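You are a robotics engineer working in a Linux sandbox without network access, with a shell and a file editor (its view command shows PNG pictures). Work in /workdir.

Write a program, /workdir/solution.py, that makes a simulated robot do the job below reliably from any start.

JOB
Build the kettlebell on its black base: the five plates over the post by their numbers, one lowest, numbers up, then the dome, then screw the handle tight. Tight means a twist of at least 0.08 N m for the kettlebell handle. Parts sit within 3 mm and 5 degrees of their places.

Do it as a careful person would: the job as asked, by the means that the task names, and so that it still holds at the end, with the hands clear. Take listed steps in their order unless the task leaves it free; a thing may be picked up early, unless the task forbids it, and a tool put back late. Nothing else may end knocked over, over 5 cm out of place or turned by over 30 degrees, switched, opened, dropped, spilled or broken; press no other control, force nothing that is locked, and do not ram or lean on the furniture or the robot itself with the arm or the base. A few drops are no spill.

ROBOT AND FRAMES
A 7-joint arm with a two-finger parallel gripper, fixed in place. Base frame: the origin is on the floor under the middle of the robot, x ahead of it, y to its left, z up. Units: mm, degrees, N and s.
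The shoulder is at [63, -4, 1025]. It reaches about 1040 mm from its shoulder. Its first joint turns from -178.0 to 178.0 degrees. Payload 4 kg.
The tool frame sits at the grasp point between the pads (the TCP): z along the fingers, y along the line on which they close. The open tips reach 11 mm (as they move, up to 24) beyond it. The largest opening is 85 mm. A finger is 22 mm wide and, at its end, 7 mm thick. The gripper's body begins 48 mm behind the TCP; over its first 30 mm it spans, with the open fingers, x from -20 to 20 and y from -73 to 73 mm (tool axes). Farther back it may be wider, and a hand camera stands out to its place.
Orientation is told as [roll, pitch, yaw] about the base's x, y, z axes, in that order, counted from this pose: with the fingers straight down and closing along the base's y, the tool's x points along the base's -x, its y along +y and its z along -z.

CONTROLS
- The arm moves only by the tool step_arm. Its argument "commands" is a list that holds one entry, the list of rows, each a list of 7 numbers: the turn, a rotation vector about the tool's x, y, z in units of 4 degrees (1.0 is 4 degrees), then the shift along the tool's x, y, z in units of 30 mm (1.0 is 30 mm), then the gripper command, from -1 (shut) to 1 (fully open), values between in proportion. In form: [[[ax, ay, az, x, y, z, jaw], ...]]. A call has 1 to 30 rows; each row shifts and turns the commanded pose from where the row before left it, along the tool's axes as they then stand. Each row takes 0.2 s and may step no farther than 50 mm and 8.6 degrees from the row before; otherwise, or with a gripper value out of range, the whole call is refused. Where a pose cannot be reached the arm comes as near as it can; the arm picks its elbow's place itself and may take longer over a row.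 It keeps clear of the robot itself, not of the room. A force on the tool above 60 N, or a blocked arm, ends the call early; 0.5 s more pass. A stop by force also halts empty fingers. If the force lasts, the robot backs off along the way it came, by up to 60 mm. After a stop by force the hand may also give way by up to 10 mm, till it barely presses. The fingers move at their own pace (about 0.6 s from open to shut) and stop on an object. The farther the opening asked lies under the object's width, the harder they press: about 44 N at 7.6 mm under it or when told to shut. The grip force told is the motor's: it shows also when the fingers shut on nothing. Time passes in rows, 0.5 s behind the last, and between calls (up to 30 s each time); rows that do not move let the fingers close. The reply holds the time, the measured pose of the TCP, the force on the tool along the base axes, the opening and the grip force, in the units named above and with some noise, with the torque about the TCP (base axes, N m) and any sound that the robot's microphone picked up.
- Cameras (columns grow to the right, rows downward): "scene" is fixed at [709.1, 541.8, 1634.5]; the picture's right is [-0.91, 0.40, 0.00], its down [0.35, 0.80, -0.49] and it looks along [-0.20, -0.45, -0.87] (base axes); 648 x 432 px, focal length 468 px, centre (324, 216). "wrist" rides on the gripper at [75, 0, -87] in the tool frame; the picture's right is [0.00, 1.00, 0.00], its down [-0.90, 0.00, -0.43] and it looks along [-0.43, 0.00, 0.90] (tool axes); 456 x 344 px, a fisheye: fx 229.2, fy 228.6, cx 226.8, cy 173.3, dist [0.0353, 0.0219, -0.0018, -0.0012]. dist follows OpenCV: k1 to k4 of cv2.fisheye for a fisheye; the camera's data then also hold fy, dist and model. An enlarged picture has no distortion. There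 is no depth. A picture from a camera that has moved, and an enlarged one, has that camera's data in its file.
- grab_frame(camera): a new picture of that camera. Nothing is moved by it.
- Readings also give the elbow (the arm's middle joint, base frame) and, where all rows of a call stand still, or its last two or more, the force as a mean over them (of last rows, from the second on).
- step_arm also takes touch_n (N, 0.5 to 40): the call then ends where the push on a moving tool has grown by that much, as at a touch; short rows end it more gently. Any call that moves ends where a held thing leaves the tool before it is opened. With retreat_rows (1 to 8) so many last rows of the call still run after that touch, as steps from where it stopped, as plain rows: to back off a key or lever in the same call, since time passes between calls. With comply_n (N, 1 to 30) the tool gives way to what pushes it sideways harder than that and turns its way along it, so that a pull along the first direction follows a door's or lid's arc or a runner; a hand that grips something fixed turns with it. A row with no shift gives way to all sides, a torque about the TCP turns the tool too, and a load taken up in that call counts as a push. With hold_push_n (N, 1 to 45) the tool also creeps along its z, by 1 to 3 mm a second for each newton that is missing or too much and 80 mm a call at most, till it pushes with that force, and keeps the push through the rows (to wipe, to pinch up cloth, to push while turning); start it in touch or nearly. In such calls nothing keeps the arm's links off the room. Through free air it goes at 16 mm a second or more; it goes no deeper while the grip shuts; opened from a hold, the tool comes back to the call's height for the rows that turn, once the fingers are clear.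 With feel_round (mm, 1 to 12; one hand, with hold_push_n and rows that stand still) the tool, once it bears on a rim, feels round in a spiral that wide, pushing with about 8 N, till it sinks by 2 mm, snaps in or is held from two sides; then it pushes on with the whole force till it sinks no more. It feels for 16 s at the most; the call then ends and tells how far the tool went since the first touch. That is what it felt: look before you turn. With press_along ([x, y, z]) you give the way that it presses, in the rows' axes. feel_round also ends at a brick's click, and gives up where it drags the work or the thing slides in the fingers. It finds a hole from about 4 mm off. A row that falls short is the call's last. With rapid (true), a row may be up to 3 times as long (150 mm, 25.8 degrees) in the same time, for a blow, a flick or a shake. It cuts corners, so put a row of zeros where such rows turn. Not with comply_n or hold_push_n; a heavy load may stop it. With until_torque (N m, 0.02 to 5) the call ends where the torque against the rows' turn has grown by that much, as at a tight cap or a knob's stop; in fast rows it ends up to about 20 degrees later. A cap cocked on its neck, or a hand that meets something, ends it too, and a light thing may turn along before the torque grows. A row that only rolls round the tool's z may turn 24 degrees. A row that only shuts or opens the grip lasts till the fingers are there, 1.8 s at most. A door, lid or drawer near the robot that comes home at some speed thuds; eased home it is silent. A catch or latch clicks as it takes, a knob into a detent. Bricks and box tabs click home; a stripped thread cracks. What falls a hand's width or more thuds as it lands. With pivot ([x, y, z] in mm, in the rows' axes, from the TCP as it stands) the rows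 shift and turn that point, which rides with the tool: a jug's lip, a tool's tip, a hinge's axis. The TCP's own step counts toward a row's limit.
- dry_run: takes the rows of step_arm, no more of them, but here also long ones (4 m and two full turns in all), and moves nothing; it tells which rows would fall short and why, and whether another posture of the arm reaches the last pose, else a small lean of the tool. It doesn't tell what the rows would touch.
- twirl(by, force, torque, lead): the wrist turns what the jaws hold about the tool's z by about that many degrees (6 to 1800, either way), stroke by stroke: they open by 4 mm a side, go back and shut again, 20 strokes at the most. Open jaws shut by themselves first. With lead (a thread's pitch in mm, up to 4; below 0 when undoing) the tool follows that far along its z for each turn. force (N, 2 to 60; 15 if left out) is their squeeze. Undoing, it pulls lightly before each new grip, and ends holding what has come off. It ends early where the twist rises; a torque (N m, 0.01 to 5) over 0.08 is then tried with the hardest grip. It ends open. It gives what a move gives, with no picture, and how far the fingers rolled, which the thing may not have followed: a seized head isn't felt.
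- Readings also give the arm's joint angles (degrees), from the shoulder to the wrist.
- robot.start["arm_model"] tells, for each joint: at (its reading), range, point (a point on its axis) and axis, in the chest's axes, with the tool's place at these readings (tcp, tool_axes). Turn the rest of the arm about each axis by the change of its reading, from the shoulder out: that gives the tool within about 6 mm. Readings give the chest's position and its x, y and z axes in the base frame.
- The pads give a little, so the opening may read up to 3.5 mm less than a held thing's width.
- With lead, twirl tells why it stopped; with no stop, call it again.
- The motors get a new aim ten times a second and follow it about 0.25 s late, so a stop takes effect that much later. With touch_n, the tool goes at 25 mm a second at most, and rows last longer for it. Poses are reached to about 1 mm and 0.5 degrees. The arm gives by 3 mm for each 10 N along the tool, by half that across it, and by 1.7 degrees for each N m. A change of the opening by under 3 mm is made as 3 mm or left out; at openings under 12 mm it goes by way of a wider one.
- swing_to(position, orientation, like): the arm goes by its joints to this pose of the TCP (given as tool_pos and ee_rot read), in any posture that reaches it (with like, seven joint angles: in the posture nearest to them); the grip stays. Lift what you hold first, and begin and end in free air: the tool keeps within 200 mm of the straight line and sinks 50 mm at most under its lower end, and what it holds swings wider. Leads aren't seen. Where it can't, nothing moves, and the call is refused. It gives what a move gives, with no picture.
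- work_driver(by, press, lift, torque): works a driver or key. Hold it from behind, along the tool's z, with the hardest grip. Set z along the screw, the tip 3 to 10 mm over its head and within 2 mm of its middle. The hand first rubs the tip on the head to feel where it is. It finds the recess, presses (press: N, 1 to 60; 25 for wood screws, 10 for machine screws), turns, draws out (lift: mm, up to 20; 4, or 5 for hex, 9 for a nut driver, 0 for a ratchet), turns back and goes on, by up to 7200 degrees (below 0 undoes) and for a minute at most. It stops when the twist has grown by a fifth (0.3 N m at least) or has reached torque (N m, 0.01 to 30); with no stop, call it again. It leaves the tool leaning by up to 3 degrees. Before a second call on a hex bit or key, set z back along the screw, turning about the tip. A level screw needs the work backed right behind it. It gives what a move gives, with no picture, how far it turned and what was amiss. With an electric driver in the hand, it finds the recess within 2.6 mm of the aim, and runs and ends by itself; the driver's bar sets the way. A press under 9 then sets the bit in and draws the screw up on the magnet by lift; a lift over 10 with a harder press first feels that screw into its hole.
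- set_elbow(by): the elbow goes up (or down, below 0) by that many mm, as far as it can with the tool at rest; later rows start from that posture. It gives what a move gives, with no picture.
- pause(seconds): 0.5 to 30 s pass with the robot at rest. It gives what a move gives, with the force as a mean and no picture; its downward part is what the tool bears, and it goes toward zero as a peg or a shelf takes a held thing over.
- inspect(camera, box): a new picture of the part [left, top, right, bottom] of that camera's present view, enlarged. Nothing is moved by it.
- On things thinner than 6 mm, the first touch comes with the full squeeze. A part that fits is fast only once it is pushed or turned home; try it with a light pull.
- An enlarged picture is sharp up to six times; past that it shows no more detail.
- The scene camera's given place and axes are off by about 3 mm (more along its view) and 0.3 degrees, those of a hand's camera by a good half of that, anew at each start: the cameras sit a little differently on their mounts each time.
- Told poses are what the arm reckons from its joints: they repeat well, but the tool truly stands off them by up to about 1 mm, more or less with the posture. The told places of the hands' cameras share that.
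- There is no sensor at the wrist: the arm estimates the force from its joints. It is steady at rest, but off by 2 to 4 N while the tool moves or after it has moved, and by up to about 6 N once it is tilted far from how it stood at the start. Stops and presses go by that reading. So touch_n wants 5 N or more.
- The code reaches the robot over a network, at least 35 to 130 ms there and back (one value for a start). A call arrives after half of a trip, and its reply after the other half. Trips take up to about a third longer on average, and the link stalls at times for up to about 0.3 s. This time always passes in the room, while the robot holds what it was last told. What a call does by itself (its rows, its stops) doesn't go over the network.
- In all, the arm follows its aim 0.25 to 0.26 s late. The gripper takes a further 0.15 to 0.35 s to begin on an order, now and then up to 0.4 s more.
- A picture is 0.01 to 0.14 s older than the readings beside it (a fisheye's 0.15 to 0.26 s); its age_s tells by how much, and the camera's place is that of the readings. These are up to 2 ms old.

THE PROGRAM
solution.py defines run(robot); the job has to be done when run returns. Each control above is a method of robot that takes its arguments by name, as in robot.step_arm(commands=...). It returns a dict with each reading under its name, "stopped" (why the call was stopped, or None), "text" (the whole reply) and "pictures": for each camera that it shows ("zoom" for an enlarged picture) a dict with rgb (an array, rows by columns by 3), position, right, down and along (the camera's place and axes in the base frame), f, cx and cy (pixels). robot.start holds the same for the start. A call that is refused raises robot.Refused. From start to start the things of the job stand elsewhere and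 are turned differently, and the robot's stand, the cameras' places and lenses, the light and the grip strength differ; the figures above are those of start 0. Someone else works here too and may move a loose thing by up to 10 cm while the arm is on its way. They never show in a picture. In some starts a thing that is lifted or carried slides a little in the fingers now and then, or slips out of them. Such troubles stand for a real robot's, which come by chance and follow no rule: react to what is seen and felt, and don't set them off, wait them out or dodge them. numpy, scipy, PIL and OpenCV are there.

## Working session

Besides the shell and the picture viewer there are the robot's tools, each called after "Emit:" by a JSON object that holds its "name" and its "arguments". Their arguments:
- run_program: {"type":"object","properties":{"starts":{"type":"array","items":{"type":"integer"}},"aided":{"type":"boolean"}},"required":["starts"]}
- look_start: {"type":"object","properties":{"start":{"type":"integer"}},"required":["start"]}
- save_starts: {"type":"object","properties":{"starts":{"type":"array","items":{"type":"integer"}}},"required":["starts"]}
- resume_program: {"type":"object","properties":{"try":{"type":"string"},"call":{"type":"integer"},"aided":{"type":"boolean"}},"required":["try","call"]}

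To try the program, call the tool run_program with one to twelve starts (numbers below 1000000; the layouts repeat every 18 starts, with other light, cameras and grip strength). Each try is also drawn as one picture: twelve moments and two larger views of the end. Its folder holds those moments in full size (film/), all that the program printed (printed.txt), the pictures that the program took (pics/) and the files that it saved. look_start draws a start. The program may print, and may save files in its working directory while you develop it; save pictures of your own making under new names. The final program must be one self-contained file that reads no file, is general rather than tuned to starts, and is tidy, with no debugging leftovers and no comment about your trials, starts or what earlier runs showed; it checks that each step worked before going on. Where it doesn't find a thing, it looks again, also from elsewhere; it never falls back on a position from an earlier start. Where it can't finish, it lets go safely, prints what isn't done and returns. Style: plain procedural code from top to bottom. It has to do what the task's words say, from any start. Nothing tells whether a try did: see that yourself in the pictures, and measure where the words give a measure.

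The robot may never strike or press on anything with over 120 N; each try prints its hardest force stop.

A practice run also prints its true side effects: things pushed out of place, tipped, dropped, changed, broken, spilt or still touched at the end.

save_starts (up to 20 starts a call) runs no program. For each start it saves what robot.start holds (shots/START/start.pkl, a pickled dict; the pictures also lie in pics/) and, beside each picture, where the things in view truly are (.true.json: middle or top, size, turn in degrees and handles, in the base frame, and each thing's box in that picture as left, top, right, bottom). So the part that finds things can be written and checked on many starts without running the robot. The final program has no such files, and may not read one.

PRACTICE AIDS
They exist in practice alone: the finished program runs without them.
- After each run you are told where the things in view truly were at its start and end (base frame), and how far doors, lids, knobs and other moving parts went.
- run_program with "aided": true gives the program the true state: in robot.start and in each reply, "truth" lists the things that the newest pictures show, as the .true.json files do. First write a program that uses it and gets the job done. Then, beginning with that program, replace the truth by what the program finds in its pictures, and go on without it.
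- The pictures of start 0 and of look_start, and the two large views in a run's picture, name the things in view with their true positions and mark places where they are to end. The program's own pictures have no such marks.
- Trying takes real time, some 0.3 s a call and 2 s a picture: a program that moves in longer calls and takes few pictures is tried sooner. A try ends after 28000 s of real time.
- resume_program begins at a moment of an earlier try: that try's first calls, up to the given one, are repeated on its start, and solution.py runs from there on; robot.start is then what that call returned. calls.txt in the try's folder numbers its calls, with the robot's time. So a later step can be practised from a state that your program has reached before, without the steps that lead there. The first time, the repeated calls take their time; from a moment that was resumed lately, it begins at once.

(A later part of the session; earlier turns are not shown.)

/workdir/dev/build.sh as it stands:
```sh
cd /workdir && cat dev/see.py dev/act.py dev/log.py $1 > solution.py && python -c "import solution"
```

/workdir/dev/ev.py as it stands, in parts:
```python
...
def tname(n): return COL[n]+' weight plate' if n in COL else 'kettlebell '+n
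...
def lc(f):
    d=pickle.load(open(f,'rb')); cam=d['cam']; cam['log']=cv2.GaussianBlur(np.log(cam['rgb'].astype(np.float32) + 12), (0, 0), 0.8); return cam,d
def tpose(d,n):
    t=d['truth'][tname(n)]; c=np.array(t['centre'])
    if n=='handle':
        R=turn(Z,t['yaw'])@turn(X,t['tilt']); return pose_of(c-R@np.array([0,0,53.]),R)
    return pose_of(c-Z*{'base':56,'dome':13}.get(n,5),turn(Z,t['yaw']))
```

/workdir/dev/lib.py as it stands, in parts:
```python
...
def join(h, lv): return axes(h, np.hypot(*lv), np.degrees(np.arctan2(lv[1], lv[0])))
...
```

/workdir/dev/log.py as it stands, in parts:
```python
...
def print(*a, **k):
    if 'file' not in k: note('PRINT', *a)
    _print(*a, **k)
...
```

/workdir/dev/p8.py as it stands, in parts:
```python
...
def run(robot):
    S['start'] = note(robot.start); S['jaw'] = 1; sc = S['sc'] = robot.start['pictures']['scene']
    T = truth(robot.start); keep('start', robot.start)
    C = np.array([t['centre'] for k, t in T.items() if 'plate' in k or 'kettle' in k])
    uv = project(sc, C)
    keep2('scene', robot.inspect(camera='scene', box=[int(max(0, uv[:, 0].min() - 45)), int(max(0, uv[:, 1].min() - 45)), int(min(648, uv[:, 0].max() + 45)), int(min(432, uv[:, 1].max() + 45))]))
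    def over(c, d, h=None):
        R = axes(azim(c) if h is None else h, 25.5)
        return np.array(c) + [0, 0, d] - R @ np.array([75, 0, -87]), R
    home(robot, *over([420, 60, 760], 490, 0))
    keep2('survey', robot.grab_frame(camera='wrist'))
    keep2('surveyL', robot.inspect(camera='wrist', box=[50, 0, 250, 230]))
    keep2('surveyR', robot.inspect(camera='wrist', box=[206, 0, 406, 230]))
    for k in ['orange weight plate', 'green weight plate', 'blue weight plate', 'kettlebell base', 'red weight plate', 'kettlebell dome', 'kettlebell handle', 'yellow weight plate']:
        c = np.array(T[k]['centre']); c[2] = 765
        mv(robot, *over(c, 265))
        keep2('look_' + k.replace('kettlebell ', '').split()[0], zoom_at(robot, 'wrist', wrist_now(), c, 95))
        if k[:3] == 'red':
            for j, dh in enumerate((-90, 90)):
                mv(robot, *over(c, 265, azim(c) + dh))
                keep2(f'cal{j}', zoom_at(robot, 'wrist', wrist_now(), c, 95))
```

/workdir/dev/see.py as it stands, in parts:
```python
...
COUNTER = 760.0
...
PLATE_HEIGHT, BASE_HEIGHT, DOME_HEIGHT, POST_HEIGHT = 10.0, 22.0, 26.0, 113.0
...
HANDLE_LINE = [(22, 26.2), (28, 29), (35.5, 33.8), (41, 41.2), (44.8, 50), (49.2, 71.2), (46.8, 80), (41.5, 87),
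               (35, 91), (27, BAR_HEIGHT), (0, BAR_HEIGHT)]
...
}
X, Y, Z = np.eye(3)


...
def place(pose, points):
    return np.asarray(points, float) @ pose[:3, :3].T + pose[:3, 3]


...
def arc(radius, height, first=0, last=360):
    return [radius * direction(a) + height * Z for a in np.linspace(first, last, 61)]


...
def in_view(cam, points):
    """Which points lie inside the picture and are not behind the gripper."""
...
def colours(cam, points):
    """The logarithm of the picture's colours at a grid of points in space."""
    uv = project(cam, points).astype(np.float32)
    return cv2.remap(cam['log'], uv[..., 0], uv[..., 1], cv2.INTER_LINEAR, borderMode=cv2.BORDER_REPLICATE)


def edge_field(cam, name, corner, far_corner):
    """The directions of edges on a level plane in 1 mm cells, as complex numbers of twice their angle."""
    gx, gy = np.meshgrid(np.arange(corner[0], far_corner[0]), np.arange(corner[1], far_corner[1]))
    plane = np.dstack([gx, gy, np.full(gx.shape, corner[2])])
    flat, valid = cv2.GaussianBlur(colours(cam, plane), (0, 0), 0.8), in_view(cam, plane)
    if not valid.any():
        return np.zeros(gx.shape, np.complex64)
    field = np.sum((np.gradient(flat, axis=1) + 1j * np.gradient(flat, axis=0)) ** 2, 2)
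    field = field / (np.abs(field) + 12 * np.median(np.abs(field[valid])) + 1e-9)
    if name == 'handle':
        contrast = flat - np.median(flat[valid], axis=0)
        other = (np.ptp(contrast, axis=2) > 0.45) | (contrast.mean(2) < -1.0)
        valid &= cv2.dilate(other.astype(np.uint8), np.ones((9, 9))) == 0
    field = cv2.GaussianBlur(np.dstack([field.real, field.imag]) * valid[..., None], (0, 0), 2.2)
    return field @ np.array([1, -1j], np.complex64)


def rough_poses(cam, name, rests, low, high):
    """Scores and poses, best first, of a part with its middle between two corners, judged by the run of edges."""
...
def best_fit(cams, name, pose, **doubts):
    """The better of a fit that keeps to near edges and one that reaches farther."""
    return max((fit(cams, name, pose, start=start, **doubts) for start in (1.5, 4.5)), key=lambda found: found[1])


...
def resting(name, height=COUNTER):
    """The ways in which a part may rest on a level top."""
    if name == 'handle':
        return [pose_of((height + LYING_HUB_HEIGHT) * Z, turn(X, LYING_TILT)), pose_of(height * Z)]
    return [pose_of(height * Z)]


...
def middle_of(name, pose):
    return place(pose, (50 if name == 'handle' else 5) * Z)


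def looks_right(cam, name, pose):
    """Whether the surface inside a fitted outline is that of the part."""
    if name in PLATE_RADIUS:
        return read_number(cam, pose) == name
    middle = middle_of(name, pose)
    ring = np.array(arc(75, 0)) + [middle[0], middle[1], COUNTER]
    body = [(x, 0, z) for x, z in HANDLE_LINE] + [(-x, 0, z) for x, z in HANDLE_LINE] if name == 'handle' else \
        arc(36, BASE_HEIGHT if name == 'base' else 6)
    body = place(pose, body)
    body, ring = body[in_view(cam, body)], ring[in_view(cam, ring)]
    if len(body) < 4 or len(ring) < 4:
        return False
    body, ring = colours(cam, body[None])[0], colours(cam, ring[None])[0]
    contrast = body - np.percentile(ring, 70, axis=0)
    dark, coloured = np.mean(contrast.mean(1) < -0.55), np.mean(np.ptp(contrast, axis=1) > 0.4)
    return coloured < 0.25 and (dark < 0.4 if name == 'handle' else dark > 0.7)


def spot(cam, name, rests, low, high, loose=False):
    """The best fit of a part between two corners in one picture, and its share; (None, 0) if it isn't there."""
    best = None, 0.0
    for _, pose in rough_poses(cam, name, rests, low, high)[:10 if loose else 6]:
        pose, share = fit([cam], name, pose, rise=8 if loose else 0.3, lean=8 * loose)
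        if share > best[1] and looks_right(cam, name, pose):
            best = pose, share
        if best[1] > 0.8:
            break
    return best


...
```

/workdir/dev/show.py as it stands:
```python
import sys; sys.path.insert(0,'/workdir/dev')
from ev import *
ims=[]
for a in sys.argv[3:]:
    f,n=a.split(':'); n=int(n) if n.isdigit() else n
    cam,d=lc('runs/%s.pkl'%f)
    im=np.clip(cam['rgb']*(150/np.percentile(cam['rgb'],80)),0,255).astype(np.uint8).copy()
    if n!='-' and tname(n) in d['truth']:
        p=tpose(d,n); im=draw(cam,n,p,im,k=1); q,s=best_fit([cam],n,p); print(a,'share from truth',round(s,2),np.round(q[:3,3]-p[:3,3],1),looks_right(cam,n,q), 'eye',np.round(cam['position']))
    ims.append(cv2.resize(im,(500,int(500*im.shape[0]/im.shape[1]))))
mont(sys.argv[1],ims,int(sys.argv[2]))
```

View /tmp/a.png

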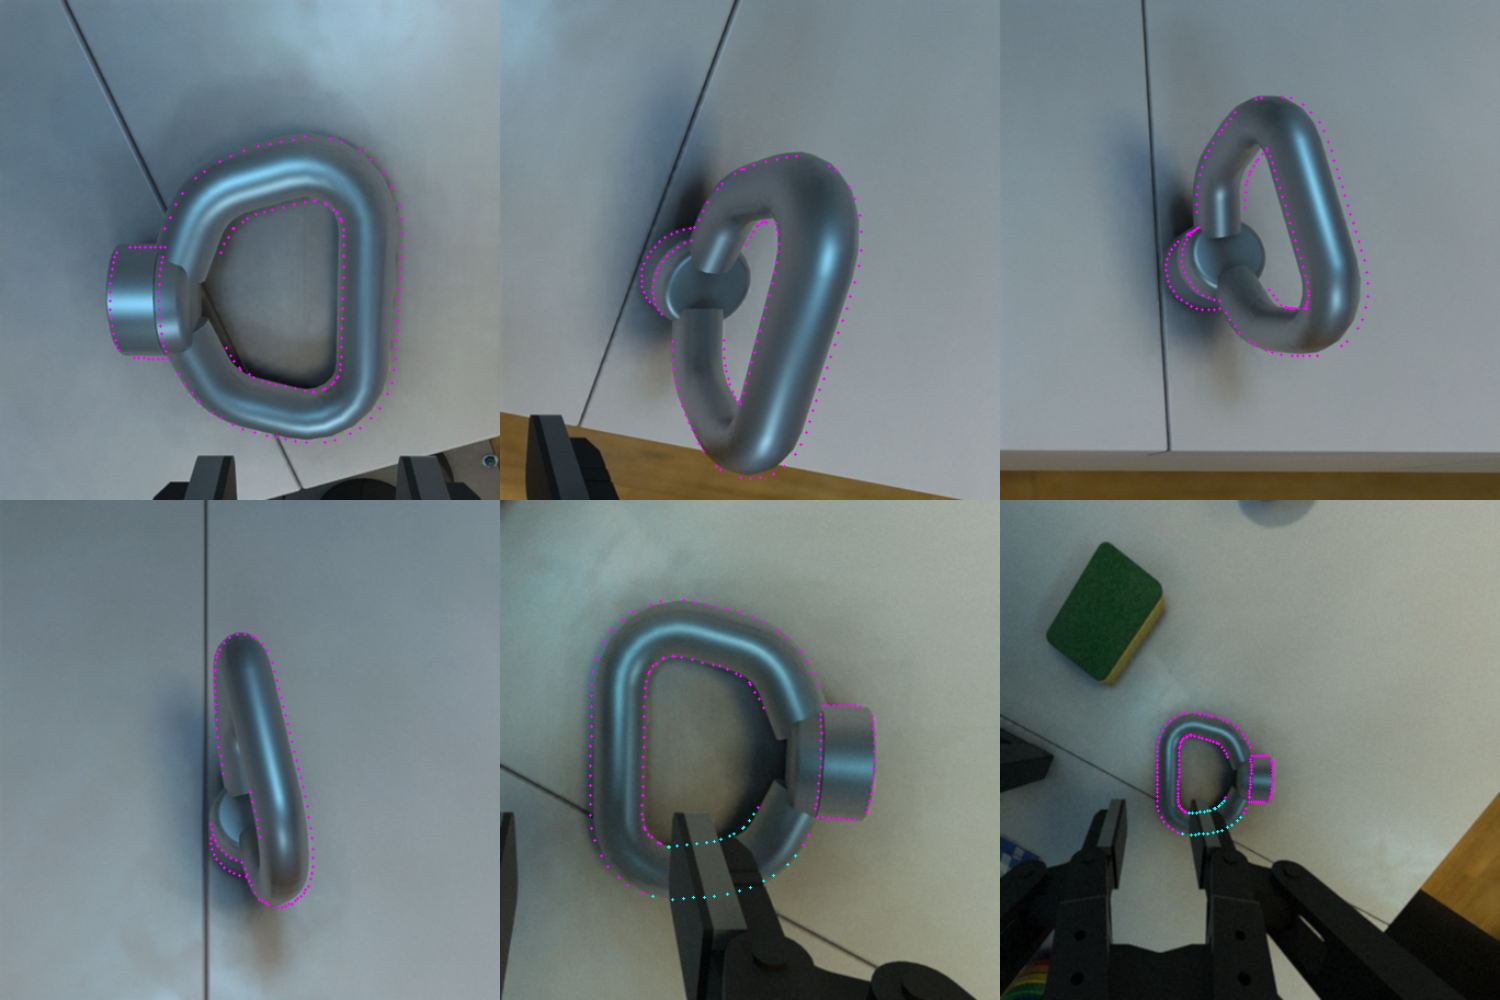

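```bash
cd /workdir; cat > /tmp/c1.py <<'E'
import sys,glob; sys.path.insert(0,'/workdir/dev')
from ev import *
from collections import defaultdict
def stats(cam,name,pose):
    middle = middle_of(name, pose)
    ring = np.array(arc(75, 0)) + [middle[0], middle[1], COUNTER]
    body = [(x, 0, z) for x, z in HANDLE_LINE] + [(-x, 0, z) for x, z in HANDLE_LINE] if name == 'handle' else arc(36, BASE_HEIGHT if name == 'base' else 6)
    body = place(pose, body)
    body, ring = body[in_view(cam, body)], ring[in_view(cam, ring)]
    if len(body) < 15 or len(ring) < 4: return None
    body, ring = colours(cam, body[None])[0], colours(cam, ring[None])[0]
    c = body - np.percentile(ring, 70, axis=0)
    return np.round([*np.percentile(c.mean(1),[25,50,75]),*np.percentile(np.ptp(c,axis=1),[50,75])],2)
for r in sorted(glob.glob('runs/01[3456]_start*')):
    S=defaultdict(list)
    for f in sorted(glob.glob(r+'/c*.pkl'))[:45]:
        cam,d=lc(f)
        if d['who'] not in('<listcomp>','survey','look_at','search_counter') or d['held']: continue
        for n in ('handle','dome','base',1,5,4):
            if tname(n) in d['truth'] and n not in d['stacked'] and not(n=='base' and d['stacked']):
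                s=stats(cam,n,tpose(d,n))
                if s is not None: S[n].append(s)
    print(r[5:],*['%s med %.2f..%.2f col %.2f..%.2f |'%(n,min(s[1] for s in S[n]),max(s[1] for s in S[n]),min(s[3] for s in S[n]),max(s[3] for s in S[n])) for n in ('handle','dome','base',5) if S[n]])
E
python /tmp/c1.py
```

```text
013_start36 handle med -0.23..-0.14 col 0.03..0.09 | dome med -1.34..-1.26 col 0.02..0.06 | base med -1.08..-1.05 col 0.05..0.07 | 5 med -0.59..-0.52 col 0.23..0.81 |
013_start39 handle med -0.42..0.22 col 0.06..0.20 | dome med -1.33..-1.25 col 0.02..0.05 | base med -1.11..-1.02 col 0.04..0.07 | 5 med -0.56..-0.48 col 0.29..0.55 |
013_start46 handle med -0.45..-0.02 col 0.03..0.12 | dome med -1.35..-1.26 col 0.04..0.07 | base med -1.13..-1.05 col 0.03..0.04 | 5 med -0.56..-0.51 col 0.16..0.77 |
014_start37 handle med -0.24..-0.04 col 0.13..0.22 | dome med -1.41..-1.20 col 0.02..0.07 | base med -1.15..-1.01 col 0.02..0.07 | 5 med -0.54..-0.45 col 0.28..0.49 |
014_start39 handle med -0.26..0.18 col 0.07..0.19 | dome med -1.35..-1.25 col 0.02..0.06 | base med -1.10..-1.03 col 0.05..0.07 | 5 med -0.58..-0.49 col 0.26..0.54 |
014_start40 handle med -0.37..0.17 col 0.02..0.08 | dome med -1.32..-1.29 col 0.02..0.06 | base med -1.08..-1.04 col 0.03..0.04 | 5 med -0.58..-0.47 col 0.13..0.69 |
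014_start45 handle med -0.22..-0.20 col 0.17..0.21 | dome med -1.41..-1.29 col 0.05..0.19 | base med -1.09..-1.04 col 0.09..0.12 | 5 med -0.57..-0.44 col 0.14..0.36 |
015_start36 handle med -0.43..0.16 col 0.04..0.09 | dome med -1.34..-1.25 col 0.02..0.05 | base med -1.08..-1.04 col 0.06..0.07 | 5 med -0.61..-0.41 col 0.21..0.81 |
015_start37 handle med -0.27..0.10 col 0.13..0.26 | dome med -1.39..-1.20 col 0.02..0.08 | base med -1.15..-0.98 col 0.03..0.07 | 5 med -0.55..-0.47 col 0.15..0.44 |
015_start40 handle med -0.40..0.09 col 0.03..0.08 | dome med -1.32..-1.27 col 0.02..0.06 | base med -1.10..-1.03 col 0.02..0.05 | 5 med -0.59..-0.47 col 0.18..0.70 |
015_start45 handle med -0.49..-0.01 col 0.13..0.33 | dome med -1.35..-1.28 col 0.06..0.18 | base med -1.08..-1.03 col 0.11..0.13 | 5 med -0.53..-0.45 col 0.29..0.87 |
016_start56 handle med -0.33..-0.28 col 0.17..0.20 | dome med -1.38..-1.17 col 0.04..0.21 | base med -1.08..-1.01 col 0.07..0.09 | 5 med -0.54..-0.52 col 0.41..0.49 |
016_start59 handle med -0.41..-0.25 col 0.06..0.23 | dome med -1.43..-1.30 col 0.03..0.05 | base med -1.10..-1.08 col 0.09..0.11 | 5 med -0.55..-0.53 col 0.15..0.64 |
016_start60 handle med -0.62..0.06 col 0.09..0.32 | dome med -1.38..-1.26 col 0.02..0.11 | base med -1.09..-1.07 col 0.07..0.08 | 5 med -0.57..-0.56 col 0.22..0.66 |
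016_start61 handle med -0.52..-0.17 col 0.15..0.35 | dome med -1.42..-1.35 col 0.08..0.10 | base med -1.22..-1.06 col 0.12..0.19 | 5 med -0.61..-0.47 col 0.33..0.56 |
016_start62 handle med -0.28..-0.22 col 0.11..0.14 | dome med -1.36..-1.31 col 0.05..0.05 | base med -1.08..-1.04 col 0.10..0.11 | 5 med -0.56..-0.46 col 0.34..0.67 |
016_start64 handle med -0.47..-0.41 col 0.04..0.12 | dome med -1.43..-1.30 col 0.09..0.17 | base med -1.22..-1.09 col 0.08..0.18 | 5 med -0.63..-0.55 col 0.22..0.95 |
016_start65 handle med -0.42..-0.06 col 0.07..0.20 | dome med -1.43..-1.31 col 0.03..0.09 | base med -1.10..-1.06 col 0.04..0.09 | 5 med -0.56..-0.52 col 0.13..0.41 |
016_start66 handle med -0.35..-0.09 col 0.07..0.16 | dome med -1.40..-1.35 col 0.02..0.06 | base med -1.20..-1.17 col 0.04..0.07 | 5 med -0.61..-0.44 col 0.40..0.44 |
016_start67 handle med -0.46..-0.06 col 0.05..0.25 | dome med -1.50..-1.32 col 0.04..0.05 | base med -1.12..-1.00 col 0.07..0.07 | 5 med -0.56..-0.55 col 0.22..0.72 |
016_start68 handle med -0.69..-0.27 col 0.11..0.25 | dome med -1.42..-1.31 col 0.09..0.11 | base med -1.17..-1.04 col 0.10..0.16 | 5 med -0.55..-0.50 col 0.23..0.40 |
016_start69 handle med -0.38..-0.26 col 0.23..0.29 | dome med -1.39..-1.31 col 0.07..0.16 | base med -1.16..-1.07 col 0.10..0.20 | 5 med -0.59..-0.54 col 0.45..0.83 |
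016_start71 handle med -0.42..-0.10 col 0.34..0.44 | dome med -1.46..-1.38 col 0.12..0.22 | base med -1.20..-1.11 col 0.18..0.28 | 5 med -0.62..-0.55 col 0.32..0.36 |
```

```bash
cd /workdir; python - <<'E'
s=open('dev/see.py').read()
old=s[s.index("    contrast = body - np.percentile(ring, 70, axis=0)"):s.index("def spot(")]
new='''    contrast = body - np.percentile(ring, 70, axis=0)
    shade, hue = np.median(contrast.mean(1)), np.median(np.ptp(contrast, axis=1))
    return hue < 0.65 and (shade > -0.95 if name == 'handle' else shade < -0.75)


'''
s=s.replace(old,new)
s=s.replace("(np.ptp(contrast, axis=2) > 0.45) | (contrast.mean(2) < -1.0)","(np.ptp(contrast, axis=2) > HUE) | (contrast.mean(2) < -1.0)")
s=s.replace("X, Y, Z = np.eye(3)","X, Y, Z = np.eye(3)\nHUE = 0.45")
open('dev/see.py','w').write(s)
E
cat > /tmp/c2.py <<'E'
import sys,glob; sys.path.insert(0,'/workdir/dev')
from ev import *
AREAS = [((340, 20), (860, 500)), ((340, -400), (860, 80))]
for r in sorted(glob.glob('runs/01[56]_start*')):
    fs=sorted(glob.glob(r+'/c*.pkl')); out=[]; i=0; n=0
    while i<len(fs)-1 and n<3:
        cam,d=lc(fs[i])
        if d['who']=='survey' and not d['held']:
            cams=[cam,lc(fs[i+1])[0]]; d=lc(fs[i+1])[1]; i+=1
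            if 'kettlebell handle' in d['truth']:
                n+=1; t=middle_of('handle',tpose(d,'handle')); o=[]
                for see.HUE in (0.45,0.65,9):
                    leads=sorted([l for c,a in zip(cams,AREAS) for l in rough_poses(c,'handle',resting('handle'),*a)[:8] if looks_right(c,'handle',l[1])],key=lambda l:-l[0])
                    ok=[np.linalg.norm((middle_of('handle',l[1])-t)[:2])<40 for l in leads]
                    o.append('%d(%.2f/%.2f)'%(ok.index(True),leads[ok.index(True)][0],leads[ok.index(False)][0] if False in ok else 0) if True in ok else 'NONE')
                out.append(' '.join(o)+(' U' if t[2]>800 else ''))
        i+=1
    print(r[5:],' | '.join(out),flush=True)
E
python /tmp/c2.py
```

```text
015_start36 0(0.42/0.26) 0(0.42/0.30) 0(0.42/0.30) | 0(0.44/0.26) 0(0.44/0.26) 0(0.44/0.32)
015_start37 0(0.48/0.23) 0(0.48/0.23) 0(0.48/0.30) | 0(0.52/0.32) 0(0.52/0.32) 0(0.52/0.35) | 0(0.42/0.26) 0(0.42/0.27) 0(0.42/0.32)
015_start40 0(0.40/0.23) 0(0.40/0.32) 0(0.40/0.32)
015_start45 0(0.41/0.19) 0(0.41/0.24) 0(0.41/0.31)
016_start56 0(0.39/0.23) 0(0.39/0.31) 0(0.39/0.32) | 0(0.40/0.19) 0(0.40/0.20) 0(0.40/0.30) | 0(0.39/0.21) 0(0.39/0.23) 0(0.39/0.28)
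016_start59 0(0.46/0.22) 0(0.46/0.31) 0(0.46/0.35)
016_start60 0(0.57/0.24) 0(0.57/0.25) 0(0.57/0.33)
016_start61 0(0.43/0.23) 0(0.43/0.28) 0(0.43/0.34) | 0(0.41/0.24) 0(0.41/0.26) 0(0.41/0.36) U | 0(0.46/0.26) 0(0.46/0.31) 0(0.46/0.37) U
016_start62 0(0.34/0.22) 0(0.34/0.25) 0(0.34/0.29) | 0(0.38/0.16) 0(0.38/0.21) 0(0.38/0.24)
016_start64 0(0.31/0.23) 0(0.31/0.24) 1(0.31/0.32) U | 0(0.45/0.34) 0(0.45/0.34) 0(0.45/0.34) U
016_start65 0(0.44/0.25) 0(0.44/0.31) 0(0.44/0.34)
016_start66 0(0.53/0.27) 0(0.53/0.27) 0(0.53/0.37) | 0(0.53/0.24) 0(0.53/0.24) 0(0.53/0.29) | 0(0.53/0.24) 0(0.53/0.24) 0(0.53/0.30)
016_start67 0(0.39/0.25) 0(0.39/0.29) 0(0.39/0.32)
016_start68 0(0.47/0.20) 0(0.46/0.23) 0(0.46/0.29) | 0(0.48/0.24) 0(0.46/0.24) 0(0.46/0.29)
016_start69 0(0.50/0.23) 0(0.52/0.22) 0(0.52/0.29) | 0(0.52/0.30) 0(0.54/0.30) 0(0.54/0.30) | 0(0.51/0.28) 0(0.53/0.28) 0(0.53/0.28)
016_start71 0(0.38/0.21) 0(0.43/0.24) 0(0.43/0.28) | 0(0.46/0.19) 0(0.47/0.19) 0(0.47/0.33) | 0(0.44/0.18) 0(0.47/0.18) 0(0.47/0.31)
```

```bash
cd /workdir; sed -i 's/(np.ptp(contrast, axis=2) > HUE)/(np.ptp(contrast, axis=2) > 0.65)/; /^HUE = 0.45/d' dev/see.py; awk '$1>176 && $1<184' runs/016_start62/moves.txt | cut -c1-260;  awk '$1>262' runs/016_start69/notes.txt | cut -c1-130 | head -40; python dev/show.py /tmp/a.png 3 016_start62/c024:4 016_start62/c025:- 016_start56/c020:4 016_start56/c021:4 016_start69/c047:- 016_start69/c045:-; awk '$1>144 && $1<186' runs/016_start56/notes.txt
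```

```text
177.4 step_arm 5 {} [633.5, 249.8, 816.7] [-3.4, 26.4, -148.6] F [1.2, -0.1, -1.2] T [0.17, 0.18, 0.22] w 42.7 0.1 [4.5, 46.1, -23.6, 95.4, 25.7, 17.2, -8.5] None  []
178.6 step_arm 2 {} [631.1, 251.3, 803.5] [-0.5, 28.0, -146.8] F [-0.1, -0.5, -0.8] T [0.13, -0.02, 0.13] w 42.7 0.1 [9.5, 45.7, -17.2, 98.4, 27.6, 11.0, -11.4] None  []
180.4 step_arm 12 {'touch_n': 6} [631.2, 252.8, 795.2] [0.0, 28.1, -146.5] F [-0.4, 0.2, -2.4] T [0.14, -0.08, 0.3] w 42.7 0.0 [10.8, 46.4, -15.7, 98.7, 27.8, 9.6, -11.8] stopped in row 6: the force on the tool changed by as much as was asked; the commanded po
181.8 step_arm 8 {'touch_n': 9} [631.9, 251.6, 796.0] [0.3, 28.2, -146.4] F [-0.8, -0.5, -0.8] T [0.11, -0.17, 0.14] w 42.7 0.1 [11.2, 46.2, -15.1, 98.8, 27.7, 9.4, -11.9] stopped in row 5: the force on the tool changed by as much as was asked; the commanded p
182.8 step_arm 2 {} [630.3, 251.7, 796.7] [-0.6, 27.8, -147.2] F [0.8, 1.8, 0.6] T [-0.22, -0.1, 0.09] w 42.7 0.1 [10.1, 46.3, -16.5, 98.6, 27.3, 10.3, -11.6] None  []
264.2 #37 PRINT stack plate 4: the part slipped out of the fingers
271.1 #39 search 4 False 0.68 [675. 187. 817.]
275.2 #40 look 4 25 0.96 (array([676.6, 187. , 817. ]), 0)
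275.2 #40 tip 0.32
275.2 #40 stack 4 [676.6 187.  811.9] 812.0 None
279.2 #42 search 4 False 0.0 None
279.2 #42 search 4 True 0.0 None
306.4 #44 search 4 False 0.0 None
306.4 #44 search 4 True 0.0 None
339.9 #46 search 4 False 0.0 None
339.9 #46 search 4 True 0.0 None
339.9 #46 PRINT stack plate 4: cannot find [4]
374.9 #48 search 4 False 0.0 None
374.9 #48 search 4 True 0.0 None
406.5 #50 search 4 False 0.0 None
406.5 #50 search 4 True 0.0 None
436.2 #52 search 4 False 0.0 None
436.2 #52 search 4 True 0.0 None
436.2 #52 PRINT stack plate 4: cannot find [4]
469.3 #54 search 4 False 0.0 None
469.3 #54 search 4 True 0.0 None
499.5 #56 search 4 False 0.0 None
499.5 #56 search 4 True 0.0 None
532.9 #58 search 4 False 0.0 None
532.9 #58 search 4 True 0.0 None
532.9 #58 PRINT stack plate 4: cannot find [4]
567.8 #60 search 4 False 0.0 None
567.8 #60 search 4 True 0.62 [677. 188. 818.]
598.9 #61 look 4 25 0.92 (array([676.3, 187.9, 816.7]), 1)
601.4 #62 free 4 0.89 [676.8 186.9 816.8] 1.2
601.4 #62 close 4 0.89 [676.8 186.9 816.8]
606.5 #62 touch 4 14.7
606.5 #62 PRINT stack plate 4: the fingers did not get down beside 4
611.7 #63 look 4 25 0.91 (array([678.1, 186.3, 816. ]), 2)
614.5 #64 free 4 0.87 [677.8 187.3 816.5] 1.4
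614.5 #64 close 4 0.87 [677.8 187.3 816.5]
620.5 #64 touch 4 11.6
620.5 #64 PRINT stack plate 4: the fingers did not get down beside 4
625.6 #65 look 4 25 0.94 (array([680.2, 187.5, 816.3]), 2)
628.0 #66 free 4 0.88 [680.2 189.  816.3] 1.5
016_start62/c024:4 share from truth 0.79 [-0.8  0.3  0. ] True eye [ 651.  263. 1031.]
016_start56/c020:4 share from truth 0.9 [-2.   1.4 -0. ] True eye [ 709.  282. 1031.]
016_start56/c021:4 share from truth 0.98 [-2.   1.6 -0. ] True eye [711. 280. 932.]
146.8 #21 PRINT stack plate 4: the part slipped out of the fingers
153.0 #23 search 4 False 0.82 [699. 244. 765.]
157.1 #24 look 4 25 0.93 (array([700.4, 244.5, 765.8]), 3)
158.9 #25 free 4 0.25 [701.2 246.7 767.8] 1.1
158.9 #25 close 4 0.25 [701.2 247.6 765.2]
158.9 #25 PRINT stack plate 4: 4 is not under the fingers
163.6 #26 look 4 25 0.0 None
163.6 #27 look 4 120 0.0 None
163.6 #27 PRINT stack plate 4: 4 is no longer where it was
171.1 #29 search 4 False 0.8 [709. 336. 765.]
175.6 #30 look 4 25 0.95 (array([710.7, 336.7, 764.8]), 4)
177.4 #31 free 4 0.96 [710.8 336.  764.3] 1.5
177.4 #31 close 4 0.97 [710.6 336.2 764.7]
183.4 #31 touch 4 0.2
184.8 #31 grip 4 33.9 [0.6 0.3 1.2]
```

View /tmp/a.png

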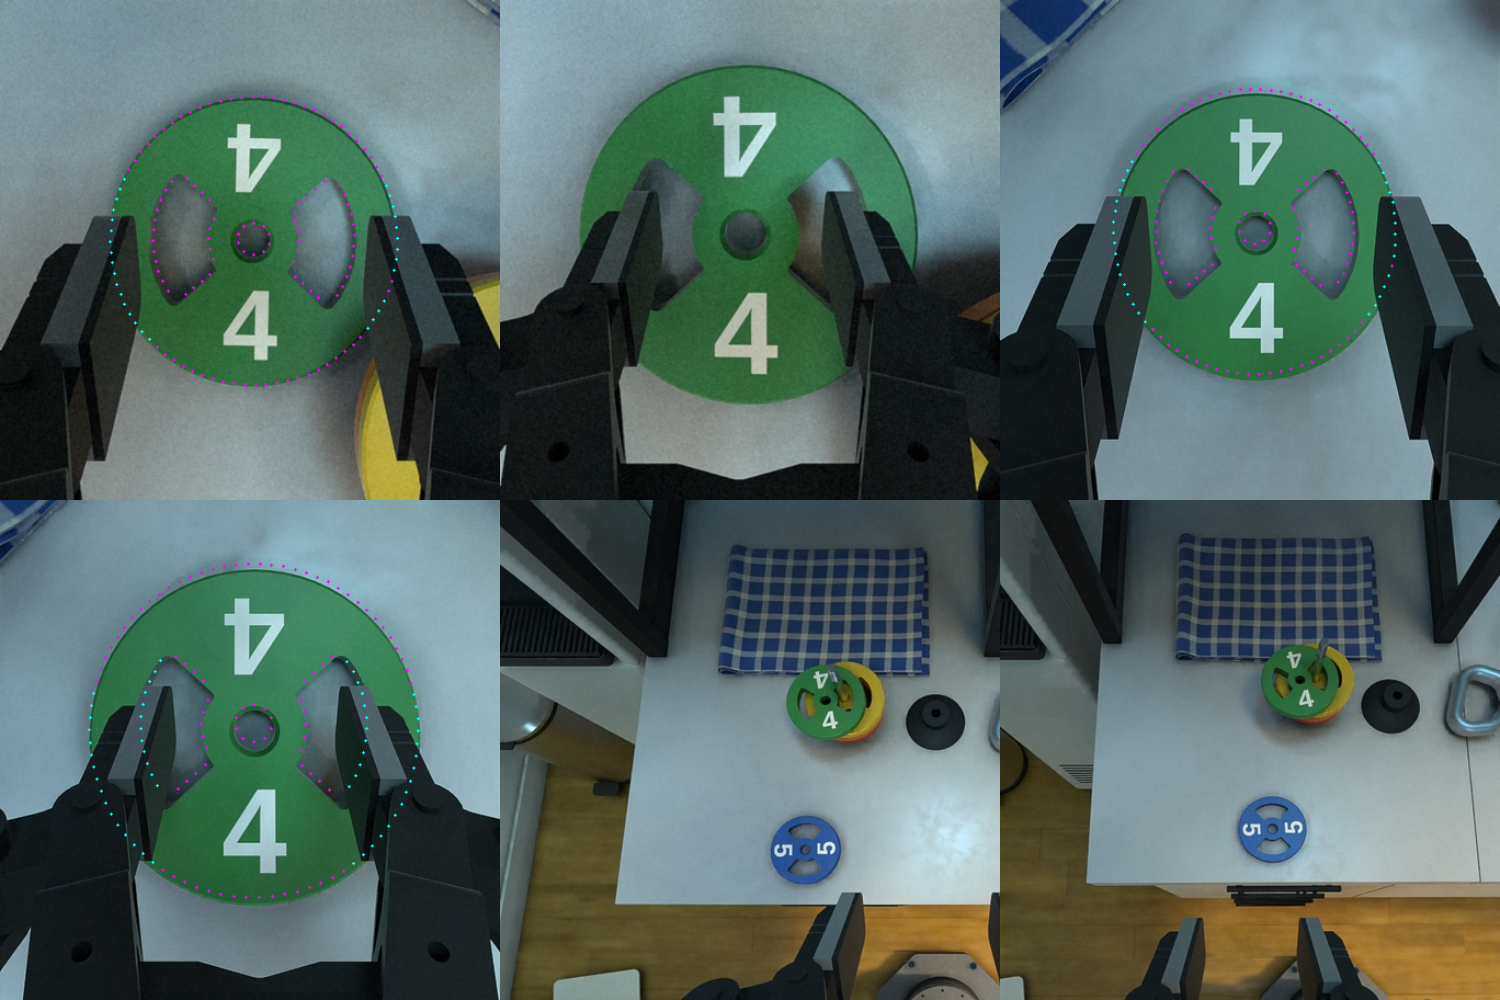

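```bash
cd /workdir; python - <<'E'
import sys; sys.path.insert(0,'dev')
from ev import *
cam,d=lc('runs/016_start69/c047.pkl'); print(cam['rgb'].shape, d['truth']['green weight plate']); print(d['truth'].get('kettlebell handle'))
cam,d=lc('runs/016_start62/c024.pkl'); print(cam['rgb'].shape)
import glob
from collections import defaultdict
S=defaultdict(list);H=defaultdict(list)
for f in sorted(glob.glob('runs/016_start*/c00[12].pkl')):
    cam,d=lc(f)
    for n in range(1,6):
        if tname(n) in d['truth']:
            p=tpose(d,n)
            if in_view(cam,place(p,arc(55,0))).all():
                p,s=best_fit([cam],n,p)
                x, y = np.meshgrid(np.arange(-12, 12.1, 0.5), np.arange(16, 46.1, 0.5))
                face = sum(colours(cam, place(p, np.dstack([side * x, -side * y, np.full(x.shape, PLATE_HEIGHT)]))) for side in (1, -1))
                S[n].append(face.std((0,1)).max()/2)
                c=np.median(colours(cam,place(p,arc(45,10))[None])[0],0)-np.percentile(colours(cam,place(p,arc(75,0))[None])[0],70,axis=0)
                z=c@np.exp(2j*np.pi*np.arange(3)/3); H[n].append((round(np.degrees(np.angle(z))),round(abs(z),2)))
for n in S: print(n,np.round([min(S[n]),max(S[n])],2),H[n])
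E
```

```text
(456, 456, 3) {'name': 'green weight plate', 'centre': [677.0, 189.0, 817.0], 'size': [108.0, 105.0, 10.0], 'yaw': -78.0, 'tilt': 0, 'foot_top_z': [812.0, 822.0]}
{'name': 'kettlebell handle', 'centre': [676.0, -101.0, 776.0], 'size': [125.0, 42.0, 106.0], 'yaw': 165.0, 'tilt': 98, 'foot_top_z': [748.0, 804.0]}
(456, 456, 3)
1 [0.29 0.35] [(1, np.float64(0.68)), (1, np.float64(0.68)), (1, np.float64(0.65)), (1, np.float64(0.65)), (-1, np.float64(0.63)), (-1, np.float64(0.63)), (-1, np.float64(0.65)), (0, np.float64(0.63)), (-1, np.float64(0.67)), (-1, np.float64(0.67)), (0, np.float64(0.66)), (1, np.float64(0.67)), (2, np.float64(0.7)), (2, np.float64(0.7)), (2, np.float64(0.67)), (2, np.float64(0.66)), (1, np.float64(0.72)), (0, np.float64(0.73)), (0, np.float64(0.72)), (-1, np.float64(0.74)), (0, np.float64(0.73))]
2 [0.22 0.4 ] [(33, np.float64(1.1)), (33, np.float64(1.08)), (34, np.float64(1.06)), (32, np.float64(1.08)), (33, np.float64(1.07)), (34, np.float64(1.08)), (33, np.float64(1.1)), (33, np.float64(1.1)), (32, np.float64(1.08)), (33, np.float64(1.11))]
4 [0.4  0.42] [(125, np.float64(0.57)), (126, np.float64(0.56)), (125, np.float64(0.58)), (128, np.float64(0.59)), (126, np.float64(0.58)), (128, np.float64(0.59)), (127, np.float64(0.59)), (127, np.float64(0.65)), (126, np.float64(0.6)), (126, np.float64(0.56)), (126, np.float64(0.58)), (128, np.float64(0.61))]
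5 [0.38 0.42] [(-148, np.float64(0.75)), (-149, np.float64(0.73)), (-149, np.float64(0.75)), (-150, np.float64(0.71)), (-149, np.float64(0.72)), (-149, np.float64(0.72)), (-149, np.float64(0.71)), (-150, np.float64(0.78))]
3 [0.26 0.47] [(53, np.float64(1.03)), (52, np.float64(0.99)), (53, np.float64(1.07)), (54, np.float64(1.07)), (53, np.float64(1.13)), (54, np.float64(1.19)), (52, np.float64(0.97)), (53, np.float64(1.08))]
```

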